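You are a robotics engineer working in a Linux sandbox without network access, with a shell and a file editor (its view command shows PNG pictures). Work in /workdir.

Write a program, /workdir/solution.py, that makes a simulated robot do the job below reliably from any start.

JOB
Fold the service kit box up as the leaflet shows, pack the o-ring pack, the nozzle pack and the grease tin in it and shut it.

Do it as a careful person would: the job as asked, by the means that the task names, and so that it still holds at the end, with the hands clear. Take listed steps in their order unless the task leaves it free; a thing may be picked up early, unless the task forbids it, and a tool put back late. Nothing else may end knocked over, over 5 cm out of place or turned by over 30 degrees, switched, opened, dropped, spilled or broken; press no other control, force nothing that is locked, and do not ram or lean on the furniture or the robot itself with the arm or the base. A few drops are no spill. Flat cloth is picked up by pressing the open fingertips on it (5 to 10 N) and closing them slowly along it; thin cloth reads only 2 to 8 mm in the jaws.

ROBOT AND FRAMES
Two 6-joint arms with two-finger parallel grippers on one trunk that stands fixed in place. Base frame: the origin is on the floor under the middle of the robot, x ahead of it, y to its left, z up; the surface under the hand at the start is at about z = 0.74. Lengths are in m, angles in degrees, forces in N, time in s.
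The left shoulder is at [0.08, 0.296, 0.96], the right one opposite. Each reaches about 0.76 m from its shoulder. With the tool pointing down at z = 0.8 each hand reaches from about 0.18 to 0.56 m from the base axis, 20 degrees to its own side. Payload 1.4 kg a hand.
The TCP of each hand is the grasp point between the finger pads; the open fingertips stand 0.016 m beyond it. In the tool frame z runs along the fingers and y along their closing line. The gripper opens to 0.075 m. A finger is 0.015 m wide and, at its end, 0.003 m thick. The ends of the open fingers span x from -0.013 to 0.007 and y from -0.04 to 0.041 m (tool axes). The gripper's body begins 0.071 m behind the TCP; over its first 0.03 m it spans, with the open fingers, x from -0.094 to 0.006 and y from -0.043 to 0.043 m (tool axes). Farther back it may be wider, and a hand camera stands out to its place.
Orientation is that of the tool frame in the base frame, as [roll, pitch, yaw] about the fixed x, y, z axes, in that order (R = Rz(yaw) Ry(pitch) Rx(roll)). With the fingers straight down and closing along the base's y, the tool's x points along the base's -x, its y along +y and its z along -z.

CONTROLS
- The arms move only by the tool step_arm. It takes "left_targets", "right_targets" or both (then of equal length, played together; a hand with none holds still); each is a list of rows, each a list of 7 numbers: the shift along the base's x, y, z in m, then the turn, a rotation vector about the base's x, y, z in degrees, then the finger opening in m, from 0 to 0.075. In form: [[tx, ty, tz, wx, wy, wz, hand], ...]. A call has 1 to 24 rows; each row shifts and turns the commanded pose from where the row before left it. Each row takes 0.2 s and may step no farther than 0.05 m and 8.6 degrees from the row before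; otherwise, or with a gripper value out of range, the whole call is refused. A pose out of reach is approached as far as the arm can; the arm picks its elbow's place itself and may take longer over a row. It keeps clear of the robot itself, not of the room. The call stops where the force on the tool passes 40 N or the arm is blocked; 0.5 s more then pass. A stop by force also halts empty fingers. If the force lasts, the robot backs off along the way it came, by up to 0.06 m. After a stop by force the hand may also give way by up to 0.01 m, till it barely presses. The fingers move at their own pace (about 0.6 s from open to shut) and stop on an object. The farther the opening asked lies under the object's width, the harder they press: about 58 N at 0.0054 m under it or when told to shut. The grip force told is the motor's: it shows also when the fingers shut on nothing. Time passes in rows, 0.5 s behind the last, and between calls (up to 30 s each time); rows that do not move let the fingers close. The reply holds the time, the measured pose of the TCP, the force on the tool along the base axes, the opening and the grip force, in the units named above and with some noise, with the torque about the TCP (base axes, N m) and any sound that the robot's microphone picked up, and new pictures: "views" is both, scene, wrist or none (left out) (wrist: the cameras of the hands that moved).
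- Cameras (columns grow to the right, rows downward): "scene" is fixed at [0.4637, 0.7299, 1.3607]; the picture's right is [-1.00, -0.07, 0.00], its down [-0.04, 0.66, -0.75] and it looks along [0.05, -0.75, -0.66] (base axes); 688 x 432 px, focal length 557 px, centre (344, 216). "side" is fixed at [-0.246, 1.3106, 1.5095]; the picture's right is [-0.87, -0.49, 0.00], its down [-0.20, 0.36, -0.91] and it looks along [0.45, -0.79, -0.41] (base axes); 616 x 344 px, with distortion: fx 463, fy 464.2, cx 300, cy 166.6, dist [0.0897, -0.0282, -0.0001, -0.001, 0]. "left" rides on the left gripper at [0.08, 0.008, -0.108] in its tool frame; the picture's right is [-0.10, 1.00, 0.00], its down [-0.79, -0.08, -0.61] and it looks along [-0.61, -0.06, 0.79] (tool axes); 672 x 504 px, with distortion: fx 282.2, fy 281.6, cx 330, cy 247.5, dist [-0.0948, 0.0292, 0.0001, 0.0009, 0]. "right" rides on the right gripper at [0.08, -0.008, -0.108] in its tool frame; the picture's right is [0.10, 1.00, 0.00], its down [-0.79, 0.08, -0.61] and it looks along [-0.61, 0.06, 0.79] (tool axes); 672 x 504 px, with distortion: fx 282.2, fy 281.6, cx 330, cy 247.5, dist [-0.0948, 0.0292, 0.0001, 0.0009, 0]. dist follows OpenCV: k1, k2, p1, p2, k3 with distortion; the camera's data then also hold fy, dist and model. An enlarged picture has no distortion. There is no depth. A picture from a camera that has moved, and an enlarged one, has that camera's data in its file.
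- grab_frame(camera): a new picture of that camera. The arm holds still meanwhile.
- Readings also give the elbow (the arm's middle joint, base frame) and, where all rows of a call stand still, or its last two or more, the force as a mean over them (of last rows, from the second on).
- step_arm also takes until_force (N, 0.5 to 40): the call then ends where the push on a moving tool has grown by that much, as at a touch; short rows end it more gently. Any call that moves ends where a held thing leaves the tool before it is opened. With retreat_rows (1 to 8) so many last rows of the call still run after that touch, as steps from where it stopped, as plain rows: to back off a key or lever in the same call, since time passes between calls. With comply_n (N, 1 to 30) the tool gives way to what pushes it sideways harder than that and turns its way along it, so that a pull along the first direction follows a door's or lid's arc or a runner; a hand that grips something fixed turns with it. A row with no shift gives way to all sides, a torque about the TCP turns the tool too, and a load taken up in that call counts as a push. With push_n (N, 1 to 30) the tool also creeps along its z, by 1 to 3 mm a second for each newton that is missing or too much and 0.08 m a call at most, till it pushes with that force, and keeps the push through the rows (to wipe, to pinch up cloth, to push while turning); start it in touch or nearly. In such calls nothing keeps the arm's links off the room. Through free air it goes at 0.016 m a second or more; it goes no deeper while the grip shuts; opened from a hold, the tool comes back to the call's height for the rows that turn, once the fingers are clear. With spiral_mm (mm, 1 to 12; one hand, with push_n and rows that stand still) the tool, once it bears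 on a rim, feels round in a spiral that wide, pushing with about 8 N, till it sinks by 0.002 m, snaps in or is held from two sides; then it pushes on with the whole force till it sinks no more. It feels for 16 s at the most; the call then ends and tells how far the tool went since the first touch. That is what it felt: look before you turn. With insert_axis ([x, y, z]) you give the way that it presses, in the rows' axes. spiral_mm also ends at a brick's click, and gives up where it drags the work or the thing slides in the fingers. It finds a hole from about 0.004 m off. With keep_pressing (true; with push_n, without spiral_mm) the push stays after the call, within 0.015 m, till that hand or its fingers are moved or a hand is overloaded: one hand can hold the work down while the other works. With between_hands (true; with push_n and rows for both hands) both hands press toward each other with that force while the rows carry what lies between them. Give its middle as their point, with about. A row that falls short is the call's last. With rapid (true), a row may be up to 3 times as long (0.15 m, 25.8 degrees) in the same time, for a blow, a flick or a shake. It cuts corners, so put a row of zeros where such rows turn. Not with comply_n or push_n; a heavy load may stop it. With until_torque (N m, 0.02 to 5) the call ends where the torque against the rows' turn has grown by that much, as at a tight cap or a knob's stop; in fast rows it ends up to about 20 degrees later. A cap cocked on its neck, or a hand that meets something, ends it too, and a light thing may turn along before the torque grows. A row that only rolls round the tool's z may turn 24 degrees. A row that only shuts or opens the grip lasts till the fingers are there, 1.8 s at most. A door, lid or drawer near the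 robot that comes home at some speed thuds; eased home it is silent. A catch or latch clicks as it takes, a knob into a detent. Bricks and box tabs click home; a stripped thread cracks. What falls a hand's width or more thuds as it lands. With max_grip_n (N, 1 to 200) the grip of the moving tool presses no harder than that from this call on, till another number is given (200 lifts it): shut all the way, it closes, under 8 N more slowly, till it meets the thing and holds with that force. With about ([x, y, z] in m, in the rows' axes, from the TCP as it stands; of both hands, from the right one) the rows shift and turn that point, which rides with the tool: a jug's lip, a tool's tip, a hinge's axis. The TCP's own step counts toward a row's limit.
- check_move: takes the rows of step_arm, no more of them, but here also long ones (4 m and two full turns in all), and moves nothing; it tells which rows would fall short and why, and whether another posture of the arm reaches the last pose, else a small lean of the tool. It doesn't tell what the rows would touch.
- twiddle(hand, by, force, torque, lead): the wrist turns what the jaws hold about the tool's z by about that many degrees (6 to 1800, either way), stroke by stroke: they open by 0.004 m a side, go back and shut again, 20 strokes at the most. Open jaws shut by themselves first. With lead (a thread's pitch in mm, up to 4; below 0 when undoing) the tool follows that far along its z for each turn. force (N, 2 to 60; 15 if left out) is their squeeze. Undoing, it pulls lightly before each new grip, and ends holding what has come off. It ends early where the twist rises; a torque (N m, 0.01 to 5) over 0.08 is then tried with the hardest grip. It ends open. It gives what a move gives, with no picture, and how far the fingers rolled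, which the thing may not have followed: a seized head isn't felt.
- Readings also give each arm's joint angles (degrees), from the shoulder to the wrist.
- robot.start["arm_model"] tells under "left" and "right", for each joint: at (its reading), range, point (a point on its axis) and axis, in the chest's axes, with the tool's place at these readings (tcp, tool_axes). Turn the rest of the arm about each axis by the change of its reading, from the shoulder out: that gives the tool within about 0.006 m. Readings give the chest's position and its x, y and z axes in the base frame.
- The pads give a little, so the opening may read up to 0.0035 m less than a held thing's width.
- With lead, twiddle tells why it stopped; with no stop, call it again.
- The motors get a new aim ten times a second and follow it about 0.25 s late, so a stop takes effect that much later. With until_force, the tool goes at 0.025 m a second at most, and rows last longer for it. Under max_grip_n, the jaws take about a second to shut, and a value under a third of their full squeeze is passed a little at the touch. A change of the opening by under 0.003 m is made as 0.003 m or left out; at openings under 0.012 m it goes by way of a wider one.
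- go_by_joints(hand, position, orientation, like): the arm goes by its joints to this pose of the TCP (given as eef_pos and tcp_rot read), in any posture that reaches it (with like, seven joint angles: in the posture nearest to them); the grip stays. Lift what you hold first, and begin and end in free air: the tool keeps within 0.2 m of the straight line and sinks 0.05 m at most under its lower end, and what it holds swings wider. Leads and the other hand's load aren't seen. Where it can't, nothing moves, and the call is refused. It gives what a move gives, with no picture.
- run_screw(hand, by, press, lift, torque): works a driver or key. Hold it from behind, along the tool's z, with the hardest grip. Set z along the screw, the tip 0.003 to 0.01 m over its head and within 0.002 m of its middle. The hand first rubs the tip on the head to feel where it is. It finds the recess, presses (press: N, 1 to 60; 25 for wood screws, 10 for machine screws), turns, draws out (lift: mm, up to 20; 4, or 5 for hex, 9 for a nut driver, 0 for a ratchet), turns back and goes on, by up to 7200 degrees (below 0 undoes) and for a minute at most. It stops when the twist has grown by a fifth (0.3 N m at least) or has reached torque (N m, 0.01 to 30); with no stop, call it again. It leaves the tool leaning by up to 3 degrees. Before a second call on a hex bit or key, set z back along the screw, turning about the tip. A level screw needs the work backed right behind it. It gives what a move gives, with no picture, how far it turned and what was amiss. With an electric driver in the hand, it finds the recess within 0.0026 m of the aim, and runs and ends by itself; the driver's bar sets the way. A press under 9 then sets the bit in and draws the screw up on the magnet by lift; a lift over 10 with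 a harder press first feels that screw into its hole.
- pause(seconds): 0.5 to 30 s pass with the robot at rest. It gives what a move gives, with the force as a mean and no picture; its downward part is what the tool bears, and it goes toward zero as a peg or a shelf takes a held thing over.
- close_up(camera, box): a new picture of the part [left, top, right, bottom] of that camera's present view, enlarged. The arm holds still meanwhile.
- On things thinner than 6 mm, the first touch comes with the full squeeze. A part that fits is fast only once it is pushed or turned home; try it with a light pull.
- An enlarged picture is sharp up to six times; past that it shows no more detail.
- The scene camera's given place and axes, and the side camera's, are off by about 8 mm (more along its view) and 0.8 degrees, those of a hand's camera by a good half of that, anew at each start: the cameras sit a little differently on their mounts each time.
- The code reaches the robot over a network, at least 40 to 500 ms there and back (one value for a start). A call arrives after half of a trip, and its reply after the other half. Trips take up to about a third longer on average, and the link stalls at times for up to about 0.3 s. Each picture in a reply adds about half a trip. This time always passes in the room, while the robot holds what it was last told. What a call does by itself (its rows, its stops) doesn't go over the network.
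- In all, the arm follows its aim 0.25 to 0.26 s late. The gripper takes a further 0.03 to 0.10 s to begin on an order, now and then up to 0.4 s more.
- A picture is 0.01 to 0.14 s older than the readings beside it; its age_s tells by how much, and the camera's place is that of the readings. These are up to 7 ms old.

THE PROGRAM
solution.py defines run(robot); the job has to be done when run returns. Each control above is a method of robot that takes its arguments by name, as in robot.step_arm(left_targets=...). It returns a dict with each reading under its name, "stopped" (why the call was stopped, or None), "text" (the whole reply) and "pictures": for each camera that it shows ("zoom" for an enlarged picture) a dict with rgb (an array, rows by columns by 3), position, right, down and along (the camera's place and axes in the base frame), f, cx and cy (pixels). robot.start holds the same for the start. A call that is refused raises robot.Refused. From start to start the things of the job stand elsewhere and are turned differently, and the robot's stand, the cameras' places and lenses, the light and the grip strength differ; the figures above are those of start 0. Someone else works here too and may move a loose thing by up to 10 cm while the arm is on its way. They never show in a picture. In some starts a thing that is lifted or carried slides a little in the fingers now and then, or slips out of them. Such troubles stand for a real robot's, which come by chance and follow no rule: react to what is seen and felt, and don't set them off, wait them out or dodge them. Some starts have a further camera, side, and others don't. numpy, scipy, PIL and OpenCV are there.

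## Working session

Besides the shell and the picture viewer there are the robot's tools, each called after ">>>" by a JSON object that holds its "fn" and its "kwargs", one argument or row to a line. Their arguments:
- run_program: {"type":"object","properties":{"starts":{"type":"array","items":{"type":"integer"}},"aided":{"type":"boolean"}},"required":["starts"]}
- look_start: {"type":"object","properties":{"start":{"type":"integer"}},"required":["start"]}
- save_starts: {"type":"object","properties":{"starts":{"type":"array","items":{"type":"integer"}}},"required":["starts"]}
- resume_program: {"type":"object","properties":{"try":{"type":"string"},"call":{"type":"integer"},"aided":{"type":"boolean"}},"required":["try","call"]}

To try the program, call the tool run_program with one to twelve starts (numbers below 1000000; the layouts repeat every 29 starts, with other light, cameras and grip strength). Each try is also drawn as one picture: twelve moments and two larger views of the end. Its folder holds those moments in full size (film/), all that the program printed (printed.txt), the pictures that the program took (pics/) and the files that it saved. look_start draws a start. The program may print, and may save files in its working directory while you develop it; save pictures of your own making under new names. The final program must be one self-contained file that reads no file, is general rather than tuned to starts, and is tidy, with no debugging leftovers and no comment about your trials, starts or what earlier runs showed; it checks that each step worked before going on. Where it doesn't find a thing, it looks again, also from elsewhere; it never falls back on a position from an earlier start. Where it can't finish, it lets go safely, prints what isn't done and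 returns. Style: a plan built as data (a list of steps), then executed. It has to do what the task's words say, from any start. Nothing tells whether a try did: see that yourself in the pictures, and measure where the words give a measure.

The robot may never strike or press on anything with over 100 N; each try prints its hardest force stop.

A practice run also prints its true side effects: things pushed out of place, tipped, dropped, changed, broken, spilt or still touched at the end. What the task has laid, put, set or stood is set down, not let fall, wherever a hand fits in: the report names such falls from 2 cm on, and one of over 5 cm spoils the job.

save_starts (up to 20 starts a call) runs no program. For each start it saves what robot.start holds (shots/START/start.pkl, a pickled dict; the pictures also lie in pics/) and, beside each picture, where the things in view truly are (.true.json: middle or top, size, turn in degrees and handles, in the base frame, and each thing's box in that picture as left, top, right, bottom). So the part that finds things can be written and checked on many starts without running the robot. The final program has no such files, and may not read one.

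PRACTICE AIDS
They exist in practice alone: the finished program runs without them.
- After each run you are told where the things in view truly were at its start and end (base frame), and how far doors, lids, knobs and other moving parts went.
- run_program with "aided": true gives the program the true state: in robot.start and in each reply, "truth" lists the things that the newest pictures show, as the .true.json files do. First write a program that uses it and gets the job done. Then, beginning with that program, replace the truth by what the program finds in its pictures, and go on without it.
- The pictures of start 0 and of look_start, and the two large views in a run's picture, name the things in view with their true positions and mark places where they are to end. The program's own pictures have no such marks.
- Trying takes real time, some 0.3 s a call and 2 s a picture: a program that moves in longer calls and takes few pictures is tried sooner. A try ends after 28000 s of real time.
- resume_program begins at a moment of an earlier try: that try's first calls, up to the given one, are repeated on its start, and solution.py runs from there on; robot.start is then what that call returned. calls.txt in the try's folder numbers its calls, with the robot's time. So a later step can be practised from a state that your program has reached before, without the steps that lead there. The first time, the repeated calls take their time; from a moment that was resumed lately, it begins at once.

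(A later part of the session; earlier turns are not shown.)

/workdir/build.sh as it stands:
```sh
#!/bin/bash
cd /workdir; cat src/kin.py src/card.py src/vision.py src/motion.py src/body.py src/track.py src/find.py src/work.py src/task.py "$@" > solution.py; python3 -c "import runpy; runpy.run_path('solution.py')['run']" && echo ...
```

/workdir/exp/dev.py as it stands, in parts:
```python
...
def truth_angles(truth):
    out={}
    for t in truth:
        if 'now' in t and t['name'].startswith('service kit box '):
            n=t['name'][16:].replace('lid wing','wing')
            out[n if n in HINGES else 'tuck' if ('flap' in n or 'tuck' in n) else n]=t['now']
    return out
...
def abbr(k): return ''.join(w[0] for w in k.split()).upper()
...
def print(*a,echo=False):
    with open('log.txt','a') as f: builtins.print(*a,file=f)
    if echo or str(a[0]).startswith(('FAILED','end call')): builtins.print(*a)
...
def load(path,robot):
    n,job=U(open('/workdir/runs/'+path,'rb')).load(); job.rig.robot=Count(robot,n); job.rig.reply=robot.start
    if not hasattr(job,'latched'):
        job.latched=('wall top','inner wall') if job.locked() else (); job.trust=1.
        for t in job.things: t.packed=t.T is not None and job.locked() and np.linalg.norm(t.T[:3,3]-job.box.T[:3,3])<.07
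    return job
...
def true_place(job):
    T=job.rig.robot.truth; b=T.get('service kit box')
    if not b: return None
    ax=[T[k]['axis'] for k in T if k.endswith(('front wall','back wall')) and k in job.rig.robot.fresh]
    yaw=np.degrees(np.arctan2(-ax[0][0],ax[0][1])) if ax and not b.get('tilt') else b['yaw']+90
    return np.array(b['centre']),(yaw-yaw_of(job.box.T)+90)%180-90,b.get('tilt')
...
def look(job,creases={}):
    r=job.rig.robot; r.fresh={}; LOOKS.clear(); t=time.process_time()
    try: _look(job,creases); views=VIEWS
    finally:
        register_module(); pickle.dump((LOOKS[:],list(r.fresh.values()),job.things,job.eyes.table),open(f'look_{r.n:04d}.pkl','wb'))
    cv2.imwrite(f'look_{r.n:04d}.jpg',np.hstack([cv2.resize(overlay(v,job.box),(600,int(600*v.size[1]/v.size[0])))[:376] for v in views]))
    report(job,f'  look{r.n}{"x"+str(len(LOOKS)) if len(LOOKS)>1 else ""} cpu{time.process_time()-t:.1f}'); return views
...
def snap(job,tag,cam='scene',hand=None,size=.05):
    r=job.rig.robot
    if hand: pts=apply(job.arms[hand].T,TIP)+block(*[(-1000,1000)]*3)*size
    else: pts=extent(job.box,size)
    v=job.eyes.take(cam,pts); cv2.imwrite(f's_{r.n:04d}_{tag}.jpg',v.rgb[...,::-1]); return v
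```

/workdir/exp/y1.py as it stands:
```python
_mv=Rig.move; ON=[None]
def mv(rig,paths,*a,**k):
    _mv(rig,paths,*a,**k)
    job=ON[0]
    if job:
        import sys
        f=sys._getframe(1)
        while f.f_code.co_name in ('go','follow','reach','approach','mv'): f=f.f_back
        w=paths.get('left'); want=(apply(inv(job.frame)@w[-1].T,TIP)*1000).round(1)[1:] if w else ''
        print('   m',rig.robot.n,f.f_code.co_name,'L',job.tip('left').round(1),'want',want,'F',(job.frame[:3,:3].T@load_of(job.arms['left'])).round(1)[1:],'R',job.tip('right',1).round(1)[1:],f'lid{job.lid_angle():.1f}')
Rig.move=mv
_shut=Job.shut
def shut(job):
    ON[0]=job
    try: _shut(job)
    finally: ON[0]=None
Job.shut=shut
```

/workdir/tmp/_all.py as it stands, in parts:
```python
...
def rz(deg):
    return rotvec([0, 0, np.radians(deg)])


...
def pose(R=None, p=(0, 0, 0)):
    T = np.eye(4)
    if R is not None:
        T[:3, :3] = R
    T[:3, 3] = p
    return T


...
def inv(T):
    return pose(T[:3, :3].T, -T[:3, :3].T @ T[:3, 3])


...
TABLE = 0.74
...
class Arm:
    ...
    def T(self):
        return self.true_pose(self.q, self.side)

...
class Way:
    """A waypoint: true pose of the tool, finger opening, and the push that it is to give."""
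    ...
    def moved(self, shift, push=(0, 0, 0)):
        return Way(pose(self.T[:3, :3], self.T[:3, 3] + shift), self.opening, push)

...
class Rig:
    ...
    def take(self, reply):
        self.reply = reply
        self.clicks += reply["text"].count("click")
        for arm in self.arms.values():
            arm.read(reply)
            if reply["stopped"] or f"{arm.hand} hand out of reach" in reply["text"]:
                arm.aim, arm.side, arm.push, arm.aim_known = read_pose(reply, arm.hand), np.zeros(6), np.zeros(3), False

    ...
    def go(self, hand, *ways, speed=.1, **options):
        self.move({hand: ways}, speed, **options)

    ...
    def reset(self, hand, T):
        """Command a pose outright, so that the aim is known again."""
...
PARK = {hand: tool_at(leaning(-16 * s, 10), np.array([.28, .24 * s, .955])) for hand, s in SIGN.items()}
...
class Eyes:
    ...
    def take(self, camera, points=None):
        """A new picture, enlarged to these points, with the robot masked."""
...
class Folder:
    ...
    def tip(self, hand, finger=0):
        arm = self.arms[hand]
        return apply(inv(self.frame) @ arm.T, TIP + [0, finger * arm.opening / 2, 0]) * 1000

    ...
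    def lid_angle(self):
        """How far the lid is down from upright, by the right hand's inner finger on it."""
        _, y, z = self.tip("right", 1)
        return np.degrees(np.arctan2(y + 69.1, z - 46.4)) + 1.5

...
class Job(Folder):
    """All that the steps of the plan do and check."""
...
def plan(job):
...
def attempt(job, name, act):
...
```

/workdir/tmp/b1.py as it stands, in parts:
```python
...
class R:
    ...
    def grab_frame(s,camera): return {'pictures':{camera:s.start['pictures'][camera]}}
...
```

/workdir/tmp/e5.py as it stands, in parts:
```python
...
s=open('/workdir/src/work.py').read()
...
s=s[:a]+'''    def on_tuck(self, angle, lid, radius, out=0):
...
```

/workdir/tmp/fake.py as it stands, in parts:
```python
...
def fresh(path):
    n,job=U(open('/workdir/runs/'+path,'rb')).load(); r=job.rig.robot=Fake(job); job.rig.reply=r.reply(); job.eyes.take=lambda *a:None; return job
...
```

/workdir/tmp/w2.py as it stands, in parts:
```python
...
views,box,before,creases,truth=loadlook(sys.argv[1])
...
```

View /workdir/tmp/f1018.png

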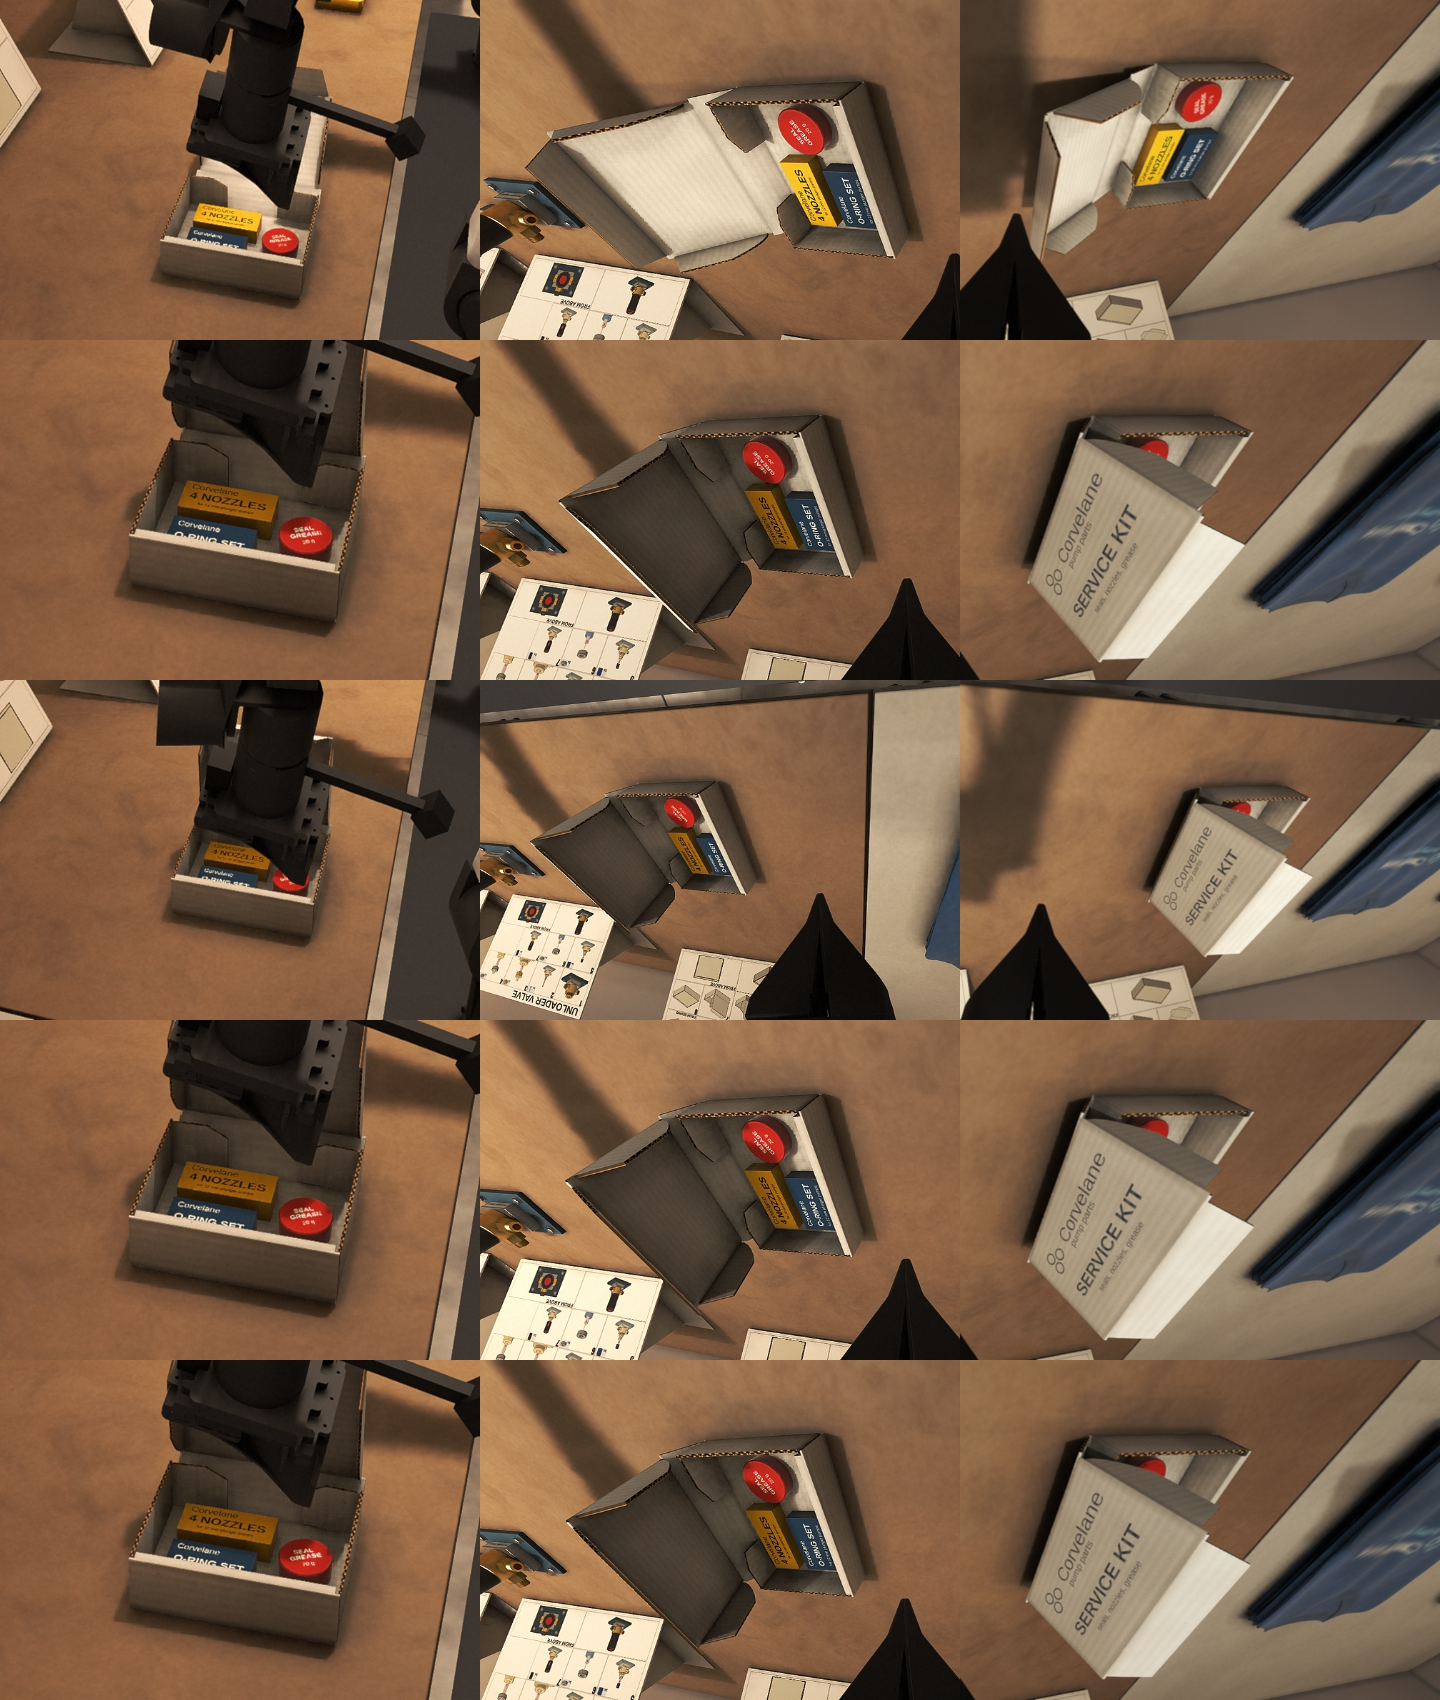

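```bash
cd /workdir && ls runs/115_start1018/ck_* | tr '\n' ' '; grep "shut the box" runs/115_start1018/log.txt; cat > exp/y2.py <<'E'
def line(job,tag=''):
    r=job.rig.robot; r.fresh={}; r.grab_frame(camera='scene'); p=true_place(job); ta=truth_angles(r.fresh.values())
    print('   truth',tag,' '.join(f'{abbr(k)}={ta[k]:.0f}' for k in ('back wall','lid','tuck') if k in ta),f'b{((p[0]-job.box.T[:3,3])*1000).round()} {p[1]:.0f} t{p[2]}' if p else '')
def begin(robot,ck='115_start1018/ck_22.pkl',angles={}):
    job=load(ck,robot); job.rig.take(robot.start)
    for h,a in job.arms.items():
        job.rig.reset(h, Way(PARK[h]).moved(np.array([.01, 0, -.015])).T); job.rig.go(h, Way(PARK[h], 0.))
    steps=plan(job); job.box.angles|=angles; job.look(steps[22].creases)
    return job,steps
_shut2=Job.shut
def shut(job):
    try: _shut2(job)
    except Trouble:
        line(job,'at trouble'); snap(job,'slip','scene','left'); snap(job,'slipl','left','left'); snap(job,'slipr','right','left'); raise
Job.shut=shut
def run(robot):
    job,steps=begin(robot)
    for k in range(2):
        if steps[22].done(): break
        attempt(job,'shut',job.shut); job.look(steps[22].creases)
E
./build.sh exp/dev.py exp/y1.py exp/y2.py
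```

```text
runs/115_start1018/ck_0.pkl runs/115_start1018/ck_1.pkl runs/115_start1018/ck_10.pkl runs/115_start1018/ck_11.pkl runs/115_start1018/ck_12.pkl runs/115_start1018/ck_13.pkl runs/115_start1018/ck_14.pkl runs/115_start1018/ck_15.pkl runs/115_start1018/ck_16.pkl runs/115_start1018/ck_17.pkl runs/115_start1018/ck_18.pkl runs/115_start1018/ck_19.pkl runs/115_start1018/ck_2.pkl runs/115_start1018/ck_20.pkl runs/115_start1018/ck_21.pkl runs/115_start1018/ck_22.pkl runs/115_start1018/ck_23.pkl runs/115_start1018/ck_24.pkl runs/115_start1018/ck_3.pkl runs/115_start1018/ck_4.pkl runs/115_start1018/ck_5.pkl runs/115_start1018/ck_6.pkl runs/115_start1018/ck_7.pkl runs/115_start1018/ck_8.pkl runs/115_start1018/ck_9.pkl [22] shut the box call 752 real1381
built
```

>>> {"fn": "resume_program", "kwargs": {
  "try": "114_start1018",
  "call": 723,
  "aided": true
}}

```text
start 1018: the program ran to its end; ended at 1527 s after 60 calls; force stops 0; side effects: none; picture: runs/116_start1018/film.png
truly, at the start (base frame, m): service kit box middle [0.327, -0.046, 0.741], turned -109.0 degrees; o-ring pack middle [0.439, 0.233, 0.749], turned -180.0 degrees; service kit box inside top [0.329, -0.047, 0.743], turned -109.0 degrees; nozzle pack middle [0.336, -0.227, 0.749], turned -179.0 degrees; grease tin middle [0.62, -0.26, 0.749], turned -155.0 degrees; service kit box left side middle [0.363, 0.057, 0.741], turned to 0.0 degrees (shut 90.0, open 0.0); service kit box left front ear middle [0.274, 0.088, 0.741], turned to -0.0 degrees (shut 90.0, open 0.0); service kit box right back ear middle [0.378, -0.179, 0.741], turned to 0.0 degrees (shut 90.0, open 0.0); service kit box right side middle [0.292, -0.149, 0.741], turned to 0.0 degrees (shut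 90.0, open 0.0); service kit box front wall middle [0.241, -0.016, 0.741], turned to -0.0 degrees (shut 90.0, open 0.0); service kit box left back ear middle [0.449, 0.027, 0.741], turned to 0.0 degrees (shut 90.0, open 0.0); service kit box wall top middle [0.216, -0.008, 0.741], turned to -0.0 degrees (shut 90.0, open 0.0); service kit box inner wall middle [0.192, 0.001, 0.741], turned to -0.0 degrees (shut 90.0, open 0.0); service kit box right lid wing middle [0.466, -0.199, 0.741], turned to 0.0 degrees (shut 90.0, open 0.0); service kit box back wall middle [0.414, -0.076, 0.741], turned to -0.0 degrees (shut 90.0, open 0.0); service kit box right front ear middle [0.203, -0.118, 0.741], turned to -0.0 degrees (shut 90.0, open 0.0)
truly, at the end (base frame, m): service kit box middle [0.355, 0.034, 0.741], turned -178.0 degrees; o-ring pack middle [0.384, 0.06, 0.752], turned -179.0 degrees; service kit box inside top [0.355, 0.032, 0.743], turned -178.0 degrees; nozzle pack middle [0.381, 0.007, 0.752], turned -178.0 degrees; grease tin middle [0.306, 0.03, 0.752], turned -152.0 degrees; service kit box wall top middle [0.353, 0.1, 0.787], turned to 82.1 degrees (shut 90.0, open 0.0); service kit box right front ear middle [0.295, 0.098, 0.764], turned to 89.6 degrees (shut 90.0, open 0.0); service kit box front wall middle [0.353, 0.103, 0.764], turned to 89.4 degrees (shut 90.0, open 0.0); service kit box inner wall middle [0.353, 0.096, 0.765], turned to 96.9 degrees (shut 90.0, open 0.0); service kit box lid flap middle [0.353, 0.092, 0.764], turned to 85.2 degrees (shut 90.0, open 0.0); service kit box left front ear middle [0.411, 0.102, 0.764], turned to 89.6 degrees (shut 90.0, open 0.0); adjusting knob middle [0.455, -0.57, 0.853], turned -90.0 degrees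; service kit box right back ear middle [0.296, -0.034, 0.764], turned to 89.4 degrees (shut 90.0, open 0.0); service kit box right side middle [0.268, 0.031, 0.764], turned to 89.6 degrees (shut 90.0, open 0.0); folded work t-shirt middle [0.429, 0.553, 0.769], turned -89.0 degrees; service kit box right lid wing middle [0.272, 0.027, 0.768], turned to 87.7 degrees (shut 90.0, open 0.0)
truly, parts that move: service kit box left side turns from 90 (shut) to 0 (open) degrees: 0 at the start, -0.1 to 139.6 on the way, 88.8 at the end; service kit box left front ear turns from 90 (shut) to 0 (open) degrees: -0 at the start, -6.9 to 156.7 on the way, 89.6 at the end; service kit box right back ear turns from 90 (shut) to 0 (open) degrees: 0 at the start, -7.4 to 151.6 on the way, 89.4 at the end; service kit box right side turns from 90 (shut) to 0 (open) degrees: 0 at the start, -0.1 to 139.6 on the way, 89.6 at the end; service kit box front wall turns from 90 (shut) to 0 (open) degrees: -0 at the start, -0 to 90.8 on the way, 89.4 at the end; service kit box left back ear turns from 90 (shut) to 0 (open) degrees: 0 at the start, -7.2 to 152.1 on the way, 89.4 at the end; service kit box wall top turns from 90 (shut) to 0 (open) degrees: -0 at the start, -0.2 to 100.1 on the way, 82.1 at the end; service kit box inner wall turns from 90 (shut) to 0 (open) degrees: -0 at the start, -0 to 111.2 on the way, 96.9 at the end
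```

```bash
cd /workdir; cat runs/116_start1018/log.txt | sed 's/\. / /g' | cut -c1-230 | grep -v "lower_lid\| pin "
```

```text
  look759 cpu2.0 t1445 trust0.86 box[360.5  32.6] -88.4 FW=90 WT=83 IW=93 BW=32 T=59 LS=88 LFE=93 LBE=87 LW=88 RS=89 RFE=94 RBE=89 RW=88 || off[-5.5  0.4] 0.1 true: RFE=90 IW=98 LFE=90
   m 781 tuck_in L [ -3.3  66.8 102.2] want [ 66.8 104.5] F [0.7 0.6] R [-6.5 83.8] lid60.7
   m 782 tuck_in L [-3.2 51.4 82.9] want [52.6 86.5] F [-1.8  0 ] R [-6.4 83.8] lid60.7
   m 783 tuck_in L [-3.1 50.6 83.4] want [52.6 86.5] F [-1.5  0.2] R [-6.4 83.8] lid60.7
   m 784 tuck_in L [-0.2 51.3 88 ] want [52.6 86.5] F [-1.8 -0.7] R [-6.3 83.8] lid60.7
   m 785 tuck_in L [ 2.2 53  87.7] want [52.6 86.5] F [-2.5 -1.1] R [-6.3 83.9] lid60.6
   m 786 tuck_in L [-5.5 53.6 74 ] want [53.4 76.7] F [-3.8 -1 ] R [-2.6 77 ] lid66.8
   m 787 tuck_in L [-3.5 51.9 74.9] want [53.4 76.7] F [-2.9 -0.5] R [-2.5 76.8] lid66.9
   m 788 tuck_in L [-2  52.7 75.7] want [53.4 76.7] F [-2.7 -0.2] R [-2.5 76.8] lid66.9
   m 789 tuck_in L [ 3.7 53.3 78.4] want [53.4 76.7] F [-3.3 -0.7] R [-2.4 76.7] lid67.0
   m 790 tuck_in L [-1.7 54.4 65.8] want [55.4 66.9] F [-3.7 -0.5] R [-0.6 72.2] lid70.8
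   m 791 tuck_in L [-1.9 54.9 65.3] want [55.4 66.9] F [-3.6 -0.6] R [-0.5 72.2] lid70.9
   m 792 tuck_in L [-1.2 55  66.4] want [55.4 66.9] F [-3.5 -0.5] R [-0.5 72.1] lid70.9
   m 793 tuck_in L [-1.5 55  58.3] want [56.5 58 ] F [-4  -0.6] R [ 1.6 67.8] lid74.7
   m 794 tuck_in L [-1.5 54.8 57.7] want [56.5 58 ] F [-3.4 -0.5] R [ 1.6 67.7] lid74.7
   m 795 tuck_in L [-0.8 56  58 ] want [56.5 58 ] F [-3.7 -0.3] R [ 1.6 67.6] lid74.8
   m 796 tuck_in L [-0.4 56.6 54 ] want [57  54.1] F [-4.4 -0.7] R [ 3.7 62.8] lid78.8
   m 797 tuck_in L [-0.5 56.4 53.8] want [57  54.1] F [-4.2 -0.5] R [ 3.6 62.8] lid78.8
   m 798 tuck_in L [-0.8 58.3 50.1] want  F [-4.2  0.8] R [ 3  53.2] lid86.1
   m 799 tuck_in L [ 0.9 84.8 75.7] want [90.6 69.6] F [-1.7 -1.7] R [ 3.1 53 ] lid86.3
   m 800 tuck_in L [ 1.1 84.6 76.1] want  F [-1.7 -1.8] R [ 7.1 43.4] lid93.8
   m 801 let_go L [ 1.4 84.6 76.4] want  F [-1.8 -1.9] R [ 6.6 60.4] lid81.0
  look812x3 cpu14.9 t1527 trust0.77 box[360.7  33.5] -88.2 FW=89 WT=83 IW=93 BW=87 L=95 T=86 LS=93 LFE=93 LBE=87 LW=88 RS=90 RFE=95 RBE=89 RW=88 || off[-5.7  0.5] -0.0 true: RFE=90 IW=97 LFE=90
```

```bash
cd /workdir && cat > exp/y3.py <<'E'
def run(robot):
    job=load('115_start1018/ck_22.pkl',robot); job.rig.take(robot.start)
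    job.box.T=pose(rz(-88.4),(.3605,.0326,TABLE))
    line(job,'now')
    print('L',job.tip('left').round(1),'R',job.tip('right',1).round(1),f'lid{job.lid_angle():.1f}', 'forces',job.arms['left'].force,job.arms['right'].force)
    print('L axes',(inv(job.frame)@job.arms['left'].T)[:3,2], np.degrees(job.arms['left'].q))
    for t in job.rig.robot.fresh.values():
        if any(k in t['name'] for k in ('lid','back wall')) or t['name']=='service kit box': print(t['name'],t['centre'],t.get('now'),t.get('tilt'))
    snap(job,'slip','scene','left'); snap(job,'slipl','left','left'); snap(job,'slipr','right','left')
    if 'side' in robot.start['pictures']: snap(job,'slips','side','left')
E
./build.sh exp/dev.py exp/y1.py exp/y2.py exp/y3.py
```

```text
built
```

>>> {"fn": "resume_program", "kwargs": {
  "try": "114_start1018",
  "call": 753,
  "aided": true
}}

```text
start 1018: the program ran to its end; ended at 1491 s after 4 calls; force stops 0; side effects: kit mailer lid is still touched; picture: runs/117_start1018/film.png
truly, at the start (base frame, m): service kit box middle [0.327, -0.046, 0.741], turned -109.0 degrees; o-ring pack middle [0.439, 0.233, 0.749], turned -180.0 degrees; service kit box inside top [0.329, -0.047, 0.743], turned -109.0 degrees; nozzle pack middle [0.336, -0.227, 0.749], turned -179.0 degrees; grease tin middle [0.62, -0.26, 0.749], turned -155.0 degrees; service kit box left side middle [0.363, 0.057, 0.741], turned to 0.0 degrees (shut 90.0, open 0.0); service kit box left front ear middle [0.274, 0.088, 0.741], turned to -0.0 degrees (shut 90.0, open 0.0); service kit box right back ear middle [0.378, -0.179, 0.741], turned to 0.0 degrees (shut 90.0, open 0.0); service kit box right side middle [0.292, -0.149, 0.741], turned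 to 0.0 degrees (shut 90.0, open 0.0); service kit box front wall middle [0.241, -0.016, 0.741], turned to -0.0 degrees (shut 90.0, open 0.0); service kit box left back ear middle [0.449, 0.027, 0.741], turned to 0.0 degrees (shut 90.0, open 0.0); service kit box wall top middle [0.216, -0.008, 0.741], turned to -0.0 degrees (shut 90.0, open 0.0); service kit box inner wall middle [0.192, 0.001, 0.741], turned to -0.0 degrees (shut 90.0, open 0.0); service kit box right lid wing middle [0.466, -0.199, 0.741], turned to 0.0 degrees (shut 90.0, open 0.0); service kit box back wall middle [0.414, -0.076, 0.741], turned to -0.0 degrees (shut 90.0, open 0.0); service kit box right front ear middle [0.203, -0.118, 0.741], turned to -0.0 degrees (shut 90.0, open 0.0)
truly, at the end (base frame, m): service kit box middle [0.355, 0.034, 0.741], turned -178.0 degrees; o-ring pack middle [0.384, 0.059, 0.752], turned -179.0 degrees; service kit box inside top [0.355, 0.032, 0.743], turned -178.0 degrees; nozzle pack middle [0.381, 0.007, 0.752], turned -178.0 degrees; grease tin middle [0.306, 0.03, 0.752], turned -152.0 degrees; service kit box lid flap middle [0.353, 0.103, 0.793], turned to 60.7 degrees (shut 90.0, open 0.0); service kit box lid middle [0.355, 0.028, 0.797], turned to 80.2 degrees (shut 90.0, open 0.0); service kit box wall top middle [0.353, 0.1, 0.787], turned to 82.3 degrees (shut 90.0, open 0.0); service kit box inner wall middle [0.353, 0.096, 0.765], turned to 96.7 degrees (shut 90.0, open 0.0); service kit box front wall middle [0.353, 0.103, 0.764], turned to 89.4 degrees (shut 90.0, open 0.0); service kit box back wall middle [0.357, -0.035, 0.764], turned to 90.6 degrees (shut 90.0, open 0.0); service kit box right front ear middle [0.294, 0.098, 0.765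], turned to 89.6 degrees (shut 90.0, open 0.0); service kit box right back ear middle [0.296, -0.034, 0.764], turned to 90.1 degrees (shut 90.0, open 0.0); service kit box left back ear middle [0.418, -0.03, 0.764], turned to 90.1 degrees (shut 90.0, open 0.0); service kit box right lid wing middle [0.272, 0.031, 0.781], turned to 87.7 degrees (shut 90.0, open 0.0); service kit box left lid wing middle [0.438, 0.037, 0.781], turned to 87.8 degrees (shut 90.0, open 0.0)
truly, parts that move: service kit box left side turns from 90 (shut) to 0 (open) degrees: 0 at the start, 0 to 88.9 on the way, 88.8 at the end; service kit box left front ear turns from 90 (shut) to 0 (open) degrees: -0 at the start, -0 to -0 on the way, -0 at the end; service kit box right back ear turns from 90 (shut) to 0 (open) degrees: 0 at the start, 0 to 90.6 on the way, 90.1 at the end; service kit box right side turns from 90 (shut) to 0 (open) degrees: 0 at the start, 0 to 88.9 on the way, 88.8 at the end; service kit box front wall turns from 90 (shut) to 0 (open) degrees: -0 at the start, -0 to 89.5 on the way, 89.4 at the end; service kit box left back ear turns from 90 (shut) to 0 (open) degrees: 0 at the start, 0 to 90.6 on the way, 90.1 at the end; service kit box wall top turns from 90 (shut) to 0 (open) degrees: -0 at the start, -0 to 82.3 on the way, 82.3 at the end; service kit box inner wall turns from 90 (shut) to 0 (open) degrees: -0 at the start, -0 to 97.8 on the way, 96.7 at the end
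```

```bash
cd /workdir && cat runs/117_start1018/log.txt; python3 - <<'E'
import glob, cv2, numpy as np
fs=sorted(glob.glob('/workdir/runs/117_start1018/s_*.jpg')); print(fs)
cv2.imwrite('/workdir/tmp/s.png',np.hstack([cv2.resize(cv2.imread(f),(560,460)) for f in fs]))
E
```

```text
   truth now BW=91 L=80 T=61 b[-6.  1.  1.] 0 t0
L [-1.7 48.9 71.2] R [-1.1  5.1 72.4] lid72.2 forces [ 1.1 -0.1  3.4] [-4.4 -5.5 16.3]
L axes [ 0.1 -0.7 -0.7] [ 13.8  27.7 124.4   8.6  45.6  25.1]
service kit box [0.355, 0.034, 0.741] None 0
service kit box lid flap [0.353, 0.103, 0.793] 60.7 None
service kit box lid [0.355, 0.028, 0.797] 80.2 None
service kit box back wall [0.357, -0.035, 0.764] 90.6 None
service kit box right lid wing [0.272, 0.031, 0.781] 87.7 None
service kit box left lid wing [0.438, 0.036, 0.781] 87.8 None
['/workdir/runs/117_start1018/s_0754_slip.jpg', '/workdir/runs/117_start1018/s_0755_slipl.jpg', '/workdir/runs/117_start1018/s_0756_slipr.jpg']
```

View /workdir/tmp/s.png

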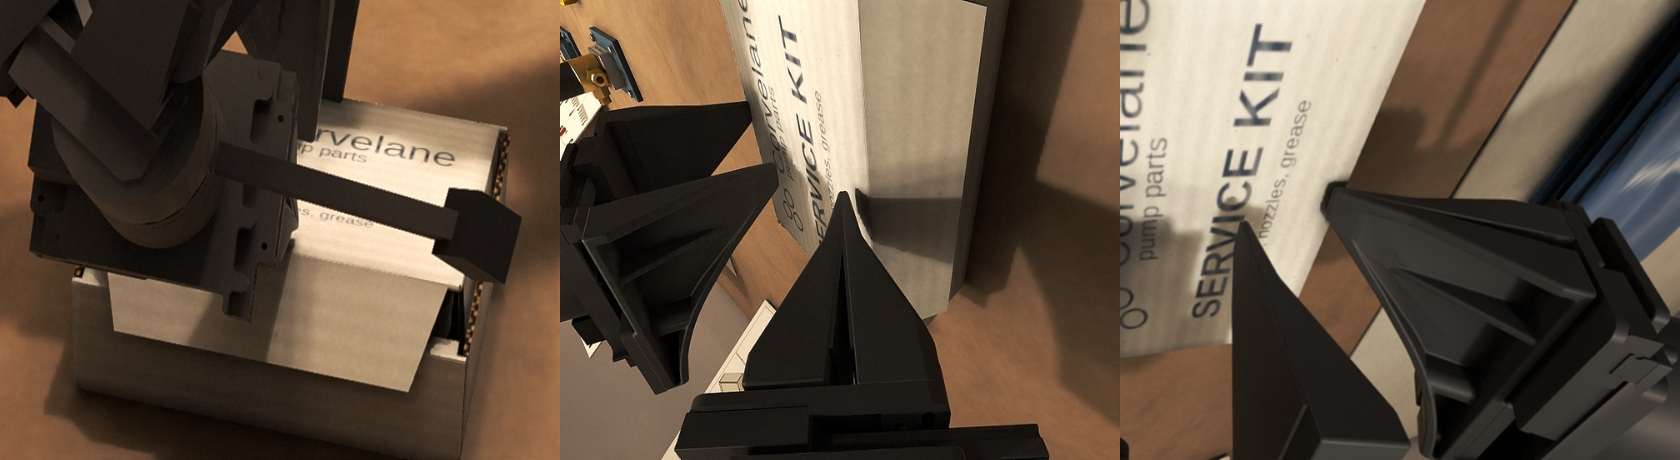

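>>> {"fn": "resume_program", "kwargs": {
  "try": "114_start1018",
  "call": 746,
  "aided": true
}}

```text
start 1018: the program ran to its end; ended at 1483 s after 4 calls; force stops 0; side effects: kit mailer lid is still touched; kit mailer flap is still touched; picture: runs/118_start1018/film.png
truly, at the start (base frame, m): service kit box middle [0.327, -0.046, 0.741], turned -109.0 degrees; o-ring pack middle [0.439, 0.233, 0.749], turned -180.0 degrees; service kit box inside top [0.329, -0.047, 0.743], turned -109.0 degrees; nozzle pack middle [0.336, -0.227, 0.749], turned -179.0 degrees; grease tin middle [0.62, -0.26, 0.749], turned -155.0 degrees; service kit box left side middle [0.363, 0.057, 0.741], turned to 0.0 degrees (shut 90.0, open 0.0); service kit box left front ear middle [0.274, 0.088, 0.741], turned to -0.0 degrees (shut 90.0, open 0.0); service kit box right back ear middle [0.378, -0.179, 0.741], turned to 0.0 degrees (shut 90.0, open 0.0); service kit box right side middle [0.292, -0.149, 0.741], turned to 0.0 degrees (shut 90.0, open 0.0); service kit box front wall middle [0.241, -0.016, 0.741], turned to -0.0 degrees (shut 90.0, open 0.0); service kit box left back ear middle [0.449, 0.027, 0.741], turned to 0.0 degrees (shut 90.0, open 0.0); service kit box wall top middle [0.216, -0.008, 0.741], turned to -0.0 degrees (shut 90.0, open 0.0); service kit box inner wall middle [0.192, 0.001, 0.741], turned to -0.0 degrees (shut 90.0, open 0.0); service kit box right lid wing middle [0.466, -0.199, 0.741], turned to 0.0 degrees (shut 90.0, open 0.0); service kit box back wall middle [0.414, -0.076, 0.741], turned to -0.0 degrees (shut 90.0, open 0.0); service kit box right front ear middle [0.203, -0.118, 0.741], turned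 to -0.0 degrees (shut 90.0, open 0.0)
truly, at the end (base frame, m): service kit box middle [0.355, 0.034, 0.741], turned -178.0 degrees; o-ring pack middle [0.384, 0.059, 0.752], turned -179.0 degrees; service kit box inside top [0.355, 0.032, 0.743], turned -178.0 degrees; nozzle pack middle [0.381, 0.007, 0.752], turned -178.0 degrees; grease tin middle [0.306, 0.03, 0.752], turned -152.0 degrees; service kit box lid flap middle [0.353, 0.09, 0.82], turned to 88.0 degrees (shut 90.0, open 0.0); service kit box lid middle [0.355, 0.024, 0.811], turned to 66.8 degrees (shut 90.0, open 0.0); service kit box wall top middle [0.353, 0.1, 0.787], turned to 82.3 degrees (shut 90.0, open 0.0); service kit box back wall middle [0.357, -0.035, 0.764], turned to 90.3 degrees (shut 90.0, open 0.0); service kit box inner wall middle [0.353, 0.096, 0.765], turned to 96.7 degrees (shut 90.0, open 0.0); service kit box front wall middle [0.353, 0.103, 0.764], turned to 89.4 degrees (shut 90.0, open 0.0); service kit box right back ear middle [0.295, -0.034, 0.764], turned to 90.6 degrees (shut 90.0, open 0.0); service kit box right front ear middle [0.294, 0.098, 0.765], turned to 89.6 degrees (shut 90.0, open 0.0); service kit box left back ear middle [0.418, -0.03, 0.764], turned to 90.6 degrees (shut 90.0, open 0.0); service kit box right lid wing middle [0.272, 0.03, 0.797], turned to 87.7 degrees (shut 90.0, open 0.0); service kit box left lid wing middle [0.437, 0.036, 0.797], turned to 87.9 degrees (shut 90.0, open 0.0)
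truly, parts that move: service kit box left side turns from 90 (shut) to 0 (open) degrees: 0 at the start, 0 to 88.9 on the way, 88.8 at the end; service kit box left front ear turns from 90 (shut) to 0 (open) degrees: -0 at the start, -0 to -0 on the way, -0 at the end; service kit box right back ear turns from 90 (shut) to 0 (open) degrees: 0 at the start, 0 to 90.6 on the way, 90.6 at the end; service kit box right side turns from 90 (shut) to 0 (open) degrees: 0 at the start, 0 to 88.9 on the way, 88.8 at the end; service kit box front wall turns from 90 (shut) to 0 (open) degrees: -0 at the start, -0 to 89.5 on the way, 89.4 at the end; service kit box left back ear turns from 90 (shut) to 0 (open) degrees: 0 at the start, 0 to 90.6 on the way, 90.6 at the end; service kit box wall top turns from 90 (shut) to 0 (open) degrees: -0 at the start, -0 to 82.3 on the way, 82.3 at the end; service kit box inner wall turns from 90 (shut) to 0 (open) degrees: -0 at the start, -0 to 97.8 on the way, 96.7 at the end
```

>>> {"fn": "resume_program", "kwargs": {
  "try": "114_start1018",
  "call": 749,
  "aided": true
}}

```text
start 1018: the program ran to its end; ended at 1486 s after 4 calls; force stops 0; side effects: kit mailer lid is still touched; kit mailer flap is still touched; picture: runs/119_start1018/film.png
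truly, at the start (base frame, m): service kit box middle [0.327, -0.046, 0.741], turned -109.0 degrees; o-ring pack middle [0.439, 0.233, 0.749], turned -180.0 degrees; service kit box inside top [0.329, -0.047, 0.743], turned -109.0 degrees; nozzle pack middle [0.336, -0.227, 0.749], turned -179.0 degrees; grease tin middle [0.62, -0.26, 0.749], turned -155.0 degrees; service kit box left side middle [0.363, 0.057, 0.741], turned to 0.0 degrees (shut 90.0, open 0.0); service kit box left front ear middle [0.274, 0.088, 0.741], turned to -0.0 degrees (shut 90.0, open 0.0); service kit box right back ear middle [0.378, -0.179, 0.741], turned to 0.0 degrees (shut 90.0, open 0.0); service kit box right side middle [0.292, -0.149, 0.741], turned to 0.0 degrees (shut 90.0, open 0.0); service kit box front wall middle [0.241, -0.016, 0.741], turned to -0.0 degrees (shut 90.0, open 0.0); service kit box left back ear middle [0.449, 0.027, 0.741], turned to 0.0 degrees (shut 90.0, open 0.0); service kit box wall top middle [0.216, -0.008, 0.741], turned to -0.0 degrees (shut 90.0, open 0.0); service kit box inner wall middle [0.192, 0.001, 0.741], turned to -0.0 degrees (shut 90.0, open 0.0); service kit box right lid wing middle [0.466, -0.199, 0.741], turned to 0.0 degrees (shut 90.0, open 0.0); service kit box back wall middle [0.414, -0.076, 0.741], turned to -0.0 degrees (shut 90.0, open 0.0); service kit box right front ear middle [0.203, -0.118, 0.741], turned to -0.0 degrees (shut 90.0, open 0.0)
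truly, at the end (base frame, m): service kit box middle [0.355, 0.034, 0.741], turned -178.0 degrees; o-ring pack middle [0.384, 0.059, 0.752], turned -179.0 degrees; grease tin middle [0.306, 0.029, 0.752], turned -152.0 degrees; service kit box lid flap middle [0.353, 0.099, 0.801], turned to 62.3 degrees (shut 90.0, open 0.0); service kit box lid middle [0.355, 0.025, 0.8], turned to 80.1 degrees (shut 90.0, open 0.0); service kit box wall top middle [0.353, 0.1, 0.787], turned to 82.3 degrees (shut 90.0, open 0.0); service kit box inner wall middle [0.353, 0.096, 0.765], turned to 96.7 degrees (shut 90.0, open 0.0); service kit box front wall middle [0.353, 0.103, 0.764], turned to 89.4 degrees (shut 90.0, open 0.0); service kit box back wall middle [0.357, -0.037, 0.764], turned to 87.2 degrees (shut 90.0, open 0.0); service kit box right front ear middle [0.294, 0.098, 0.765], turned to 89.6 degrees (shut 90.0, open 0.0); service kit box right back ear middle [0.295, -0.034, 0.764], turned to 90.6 degrees (shut 90.0, open 0.0); service kit box right lid wing middle [0.272, 0.029, 0.785], turned to 87.7 degrees (shut 90.0, open 0.0); service kit box left lid wing middle [0.437, 0.034, 0.785], turned to 87.9 degrees (shut 90.0, open 0.0); service kit box right side middle [0.268, 0.031, 0.764], turned to 88.8 degrees (shut 90.0, open 0.0); service kit box left side middle [0.442, 0.036, 0.764], turned to 88.8 degrees (shut 90.0, open 0.0)
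truly, parts that move: service kit box left side turns from 90 (shut) to 0 (open) degrees: 0 at the start, 0 to 88.8 on the way, 88.8 at the end; service kit box left front ear turns from 90 (shut) to 0 (open) degrees: -0 at the start, -0 to -0 on the way, -0 at the end; service kit box right back ear turns from 90 (shut) to 0 (open) degrees: 0 at the start, 0 to 90.6 on the way, 90.6 at the end; service kit box right side turns from 90 (shut) to 0 (open) degrees: 0 at the start, 0 to 88.8 on the way, 88.8 at the end; service kit box front wall turns from 90 (shut) to 0 (open) degrees: -0 at the start, -0 to 89.4 on the way, 89.4 at the end; service kit box left back ear turns from 90 (shut) to 0 (open) degrees: 0 at the start, 0 to 0 on the way, 0 at the end; service kit box wall top turns from 90 (shut) to 0 (open) degrees: -0 at the start, -0 to 82.3 on the way, 82.3 at the end; service kit box inner wall turns from 90 (shut) to 0 (open) degrees: -0 at the start, -0 to 96.7 on the way, 96.7 at the end
```

>>> {"fn": "resume_program", "kwargs": {
  "try": "114_start1018",
  "call": 752,
  "aided": true
}}

```text
start 1018: the program ran to its end; ended at 1490 s after 4 calls; force stops 0; side effects: kit mailer lid is still touched; picture: runs/120_start1018/film.png
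truly, at the start (base frame, m): service kit box middle [0.327, -0.046, 0.741], turned -109.0 degrees; o-ring pack middle [0.439, 0.233, 0.749], turned -180.0 degrees; service kit box inside top [0.329, -0.047, 0.743], turned -109.0 degrees; nozzle pack middle [0.336, -0.227, 0.749], turned -179.0 degrees; grease tin middle [0.62, -0.26, 0.749], turned -155.0 degrees; service kit box left side middle [0.363, 0.057, 0.741], turned to 0.0 degrees (shut 90.0, open 0.0); service kit box left front ear middle [0.274, 0.088, 0.741], turned to -0.0 degrees (shut 90.0, open 0.0); service kit box right back ear middle [0.378, -0.179, 0.741], turned to 0.0 degrees (shut 90.0, open 0.0); service kit box right side middle [0.292, -0.149, 0.741], turned to 0.0 degrees (shut 90.0, open 0.0); service kit box front wall middle [0.241, -0.016, 0.741], turned to -0.0 degrees (shut 90.0, open 0.0); service kit box left back ear middle [0.449, 0.027, 0.741], turned to 0.0 degrees (shut 90.0, open 0.0); service kit box wall top middle [0.216, -0.008, 0.741], turned to -0.0 degrees (shut 90.0, open 0.0); service kit box inner wall middle [0.192, 0.001, 0.741], turned to -0.0 degrees (shut 90.0, open 0.0); service kit box right lid wing middle [0.466, -0.199, 0.741], turned to 0.0 degrees (shut 90.0, open 0.0); service kit box back wall middle [0.414, -0.076, 0.741], turned to -0.0 degrees (shut 90.0, open 0.0); service kit box right front ear middle [0.203, -0.118, 0.741], turned to -0.0 degrees (shut 90.0, open 0.0)
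truly, at the end (base frame, m): service kit box middle [0.355, 0.034, 0.741], turned -178.0 degrees; o-ring pack middle [0.384, 0.059, 0.752], turned -179.0 degrees; grease tin middle [0.306, 0.03, 0.752], turned -152.0 degrees; service kit box lid flap middle [0.353, 0.103, 0.793], turned to 60.7 degrees (shut 90.0, open 0.0); service kit box lid middle [0.355, 0.028, 0.797], turned to 80.2 degrees (shut 90.0, open 0.0); service kit box wall top middle [0.353, 0.1, 0.787], turned to 82.3 degrees (shut 90.0, open 0.0); service kit box inner wall middle [0.353, 0.096, 0.765], turned to 96.7 degrees (shut 90.0, open 0.0); service kit box front wall middle [0.353, 0.103, 0.764], turned to 89.4 degrees (shut 90.0, open 0.0); service kit box back wall middle [0.357, -0.035, 0.764], turned to 90.6 degrees (shut 90.0, open 0.0); service kit box right front ear middle [0.294, 0.098, 0.765], turned to 89.6 degrees (shut 90.0, open 0.0); service kit box right back ear middle [0.295, -0.034, 0.764], turned to 90.0 degrees (shut 90.0, open 0.0); service kit box right lid wing middle [0.272, 0.031, 0.781], turned to 87.7 degrees (shut 90.0, open 0.0); service kit box left lid wing middle [0.437, 0.036, 0.781], turned to 87.8 degrees (shut 90.0, open 0.0); service kit box right side middle [0.268, 0.031, 0.764], turned to 88.8 degrees (shut 90.0, open 0.0); service kit box left side middle [0.442, 0.036, 0.764], turned to 88.8 degrees (shut 90.0, open 0.0)
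truly, parts that move: service kit box left side turns from 90 (shut) to 0 (open) degrees: 0 at the start, 0 to 88.8 on the way, 88.8 at the end; service kit box left front ear turns from 90 (shut) to 0 (open) degrees: -0 at the start, -0 to -0 on the way, -0 at the end; service kit box right back ear turns from 90 (shut) to 0 (open) degrees: 0 at the start, 0 to 90.6 on the way, 90 at the end; service kit box right side turns from 90 (shut) to 0 (open) degrees: 0 at the start, 0 to 88.8 on the way, 88.8 at the end; service kit box front wall turns from 90 (shut) to 0 (open) degrees: -0 at the start, -0 to 89.4 on the way, 89.4 at the end; service kit box left back ear turns from 90 (shut) to 0 (open) degrees: 0 at the start, 0 to 0 on the way, 0 at the end; service kit box wall top turns from 90 (shut) to 0 (open) degrees: -0 at the start, -0 to 82.3 on the way, 82.3 at the end; service kit box inner wall turns from 90 (shut) to 0 (open) degrees: -0 at the start, -0 to 96.7 on the way, 96.7 at the end
```

```bash
cd /workdir && for r in 118 119 120; do head -3 runs/${r}_start1018/log.txt; done; python3 - <<'E'
import glob, cv2, numpy as np
rows=[]
for r in (118,119):
    fs=sorted(glob.glob(f'/workdir/runs/{r}_start1018/s_*.jpg'))
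    rows.append(np.hstack([cv2.resize(cv2.imread(f),(480,400)) for f in fs]))
cv2.imwrite('/workdir/tmp/s.png',np.vstack(rows))
E
grep "lower_lid" runs/116_start1018/log.txt | sed 's/\. / /g' | cut -c1-130 | tail -8
```

```text
   truth now BW=90 L=67 T=88 b[-6.  1.  1.] 0 t0
L [-3.3 55.5 84.3] R [-1.6 -2.7 84.9] lid61.4 forces [ 6.2  5.2 -1.5] [ 0.5 -3.2 21.3]
L axes [ 0.1 -0.7 -0.7] [ 13.8  24.  123.8  14.1  48.4  25.1]
   truth now BW=88 L=80 T=62 b[-6.  1.  1.] 0 t0
L [-2.5 54.9 73.9] R [-1.1  1.  76.5] lid68.3 forces [1.2 2.3 3.9] [-3.8 -6.4 17.3]
L axes [ 0.1 -0.7 -0.7] [ 13.4  26.1 124.6  10.6  47.1  24.3]
   truth now BW=91 L=80 T=61 b[-6.  1.  1.] 0 t0
L [ 0.4 53.  75. ] R [-0.6  3.3 76. ] lid69.3 forces [ 0.5 -1.2  2.5] [-3.3 -4.7 16.2]
L axes [ 0.1 -0.7 -0.7] [ 13.7  26.2 124.   10.7  47.5  24.6]
   m 773 lower_lid L [-1.6 59.2 46.4] want  F [ -1.3 -11 ] R [-21.9 108.4] lid38.8
   m 774 lower_lid L [-1.6 59.2 46.4] want  F [ -1.2 -11 ] R [ -7.8 101.9] lid49.3
   m 775 lower_lid L [-1.5 59.1 46.4] want  F [ -1.1 -10.9] R [ -9.5 101.4] lid48.8
   m 776 lower_lid L [-1.4 59.1 46.4] want  F [ -1.2 -10.9] R [-12  101.1] lid47.7
   m 777 lower_lid L [-1.4 59.1 46.4] want  F [ -1.2 -10.9] R [ 0  90.7] lid58.8
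   m 778 lower_lid L [-1.4 59.1 46.4] want  F [ -1.2 -10.9] R [-1.3 90.6] lid58.4
   m 779 lower_lid L [-1.5 59.1 46.4] want  F [ -1.3 -10.9] R [-4.3 89.1] lid58.1
   m 780 lower_lid L [-1.3 59.1 46.3] want  F [ -1.1 -10.9] R [-6.8 83.5] lid60.7
```

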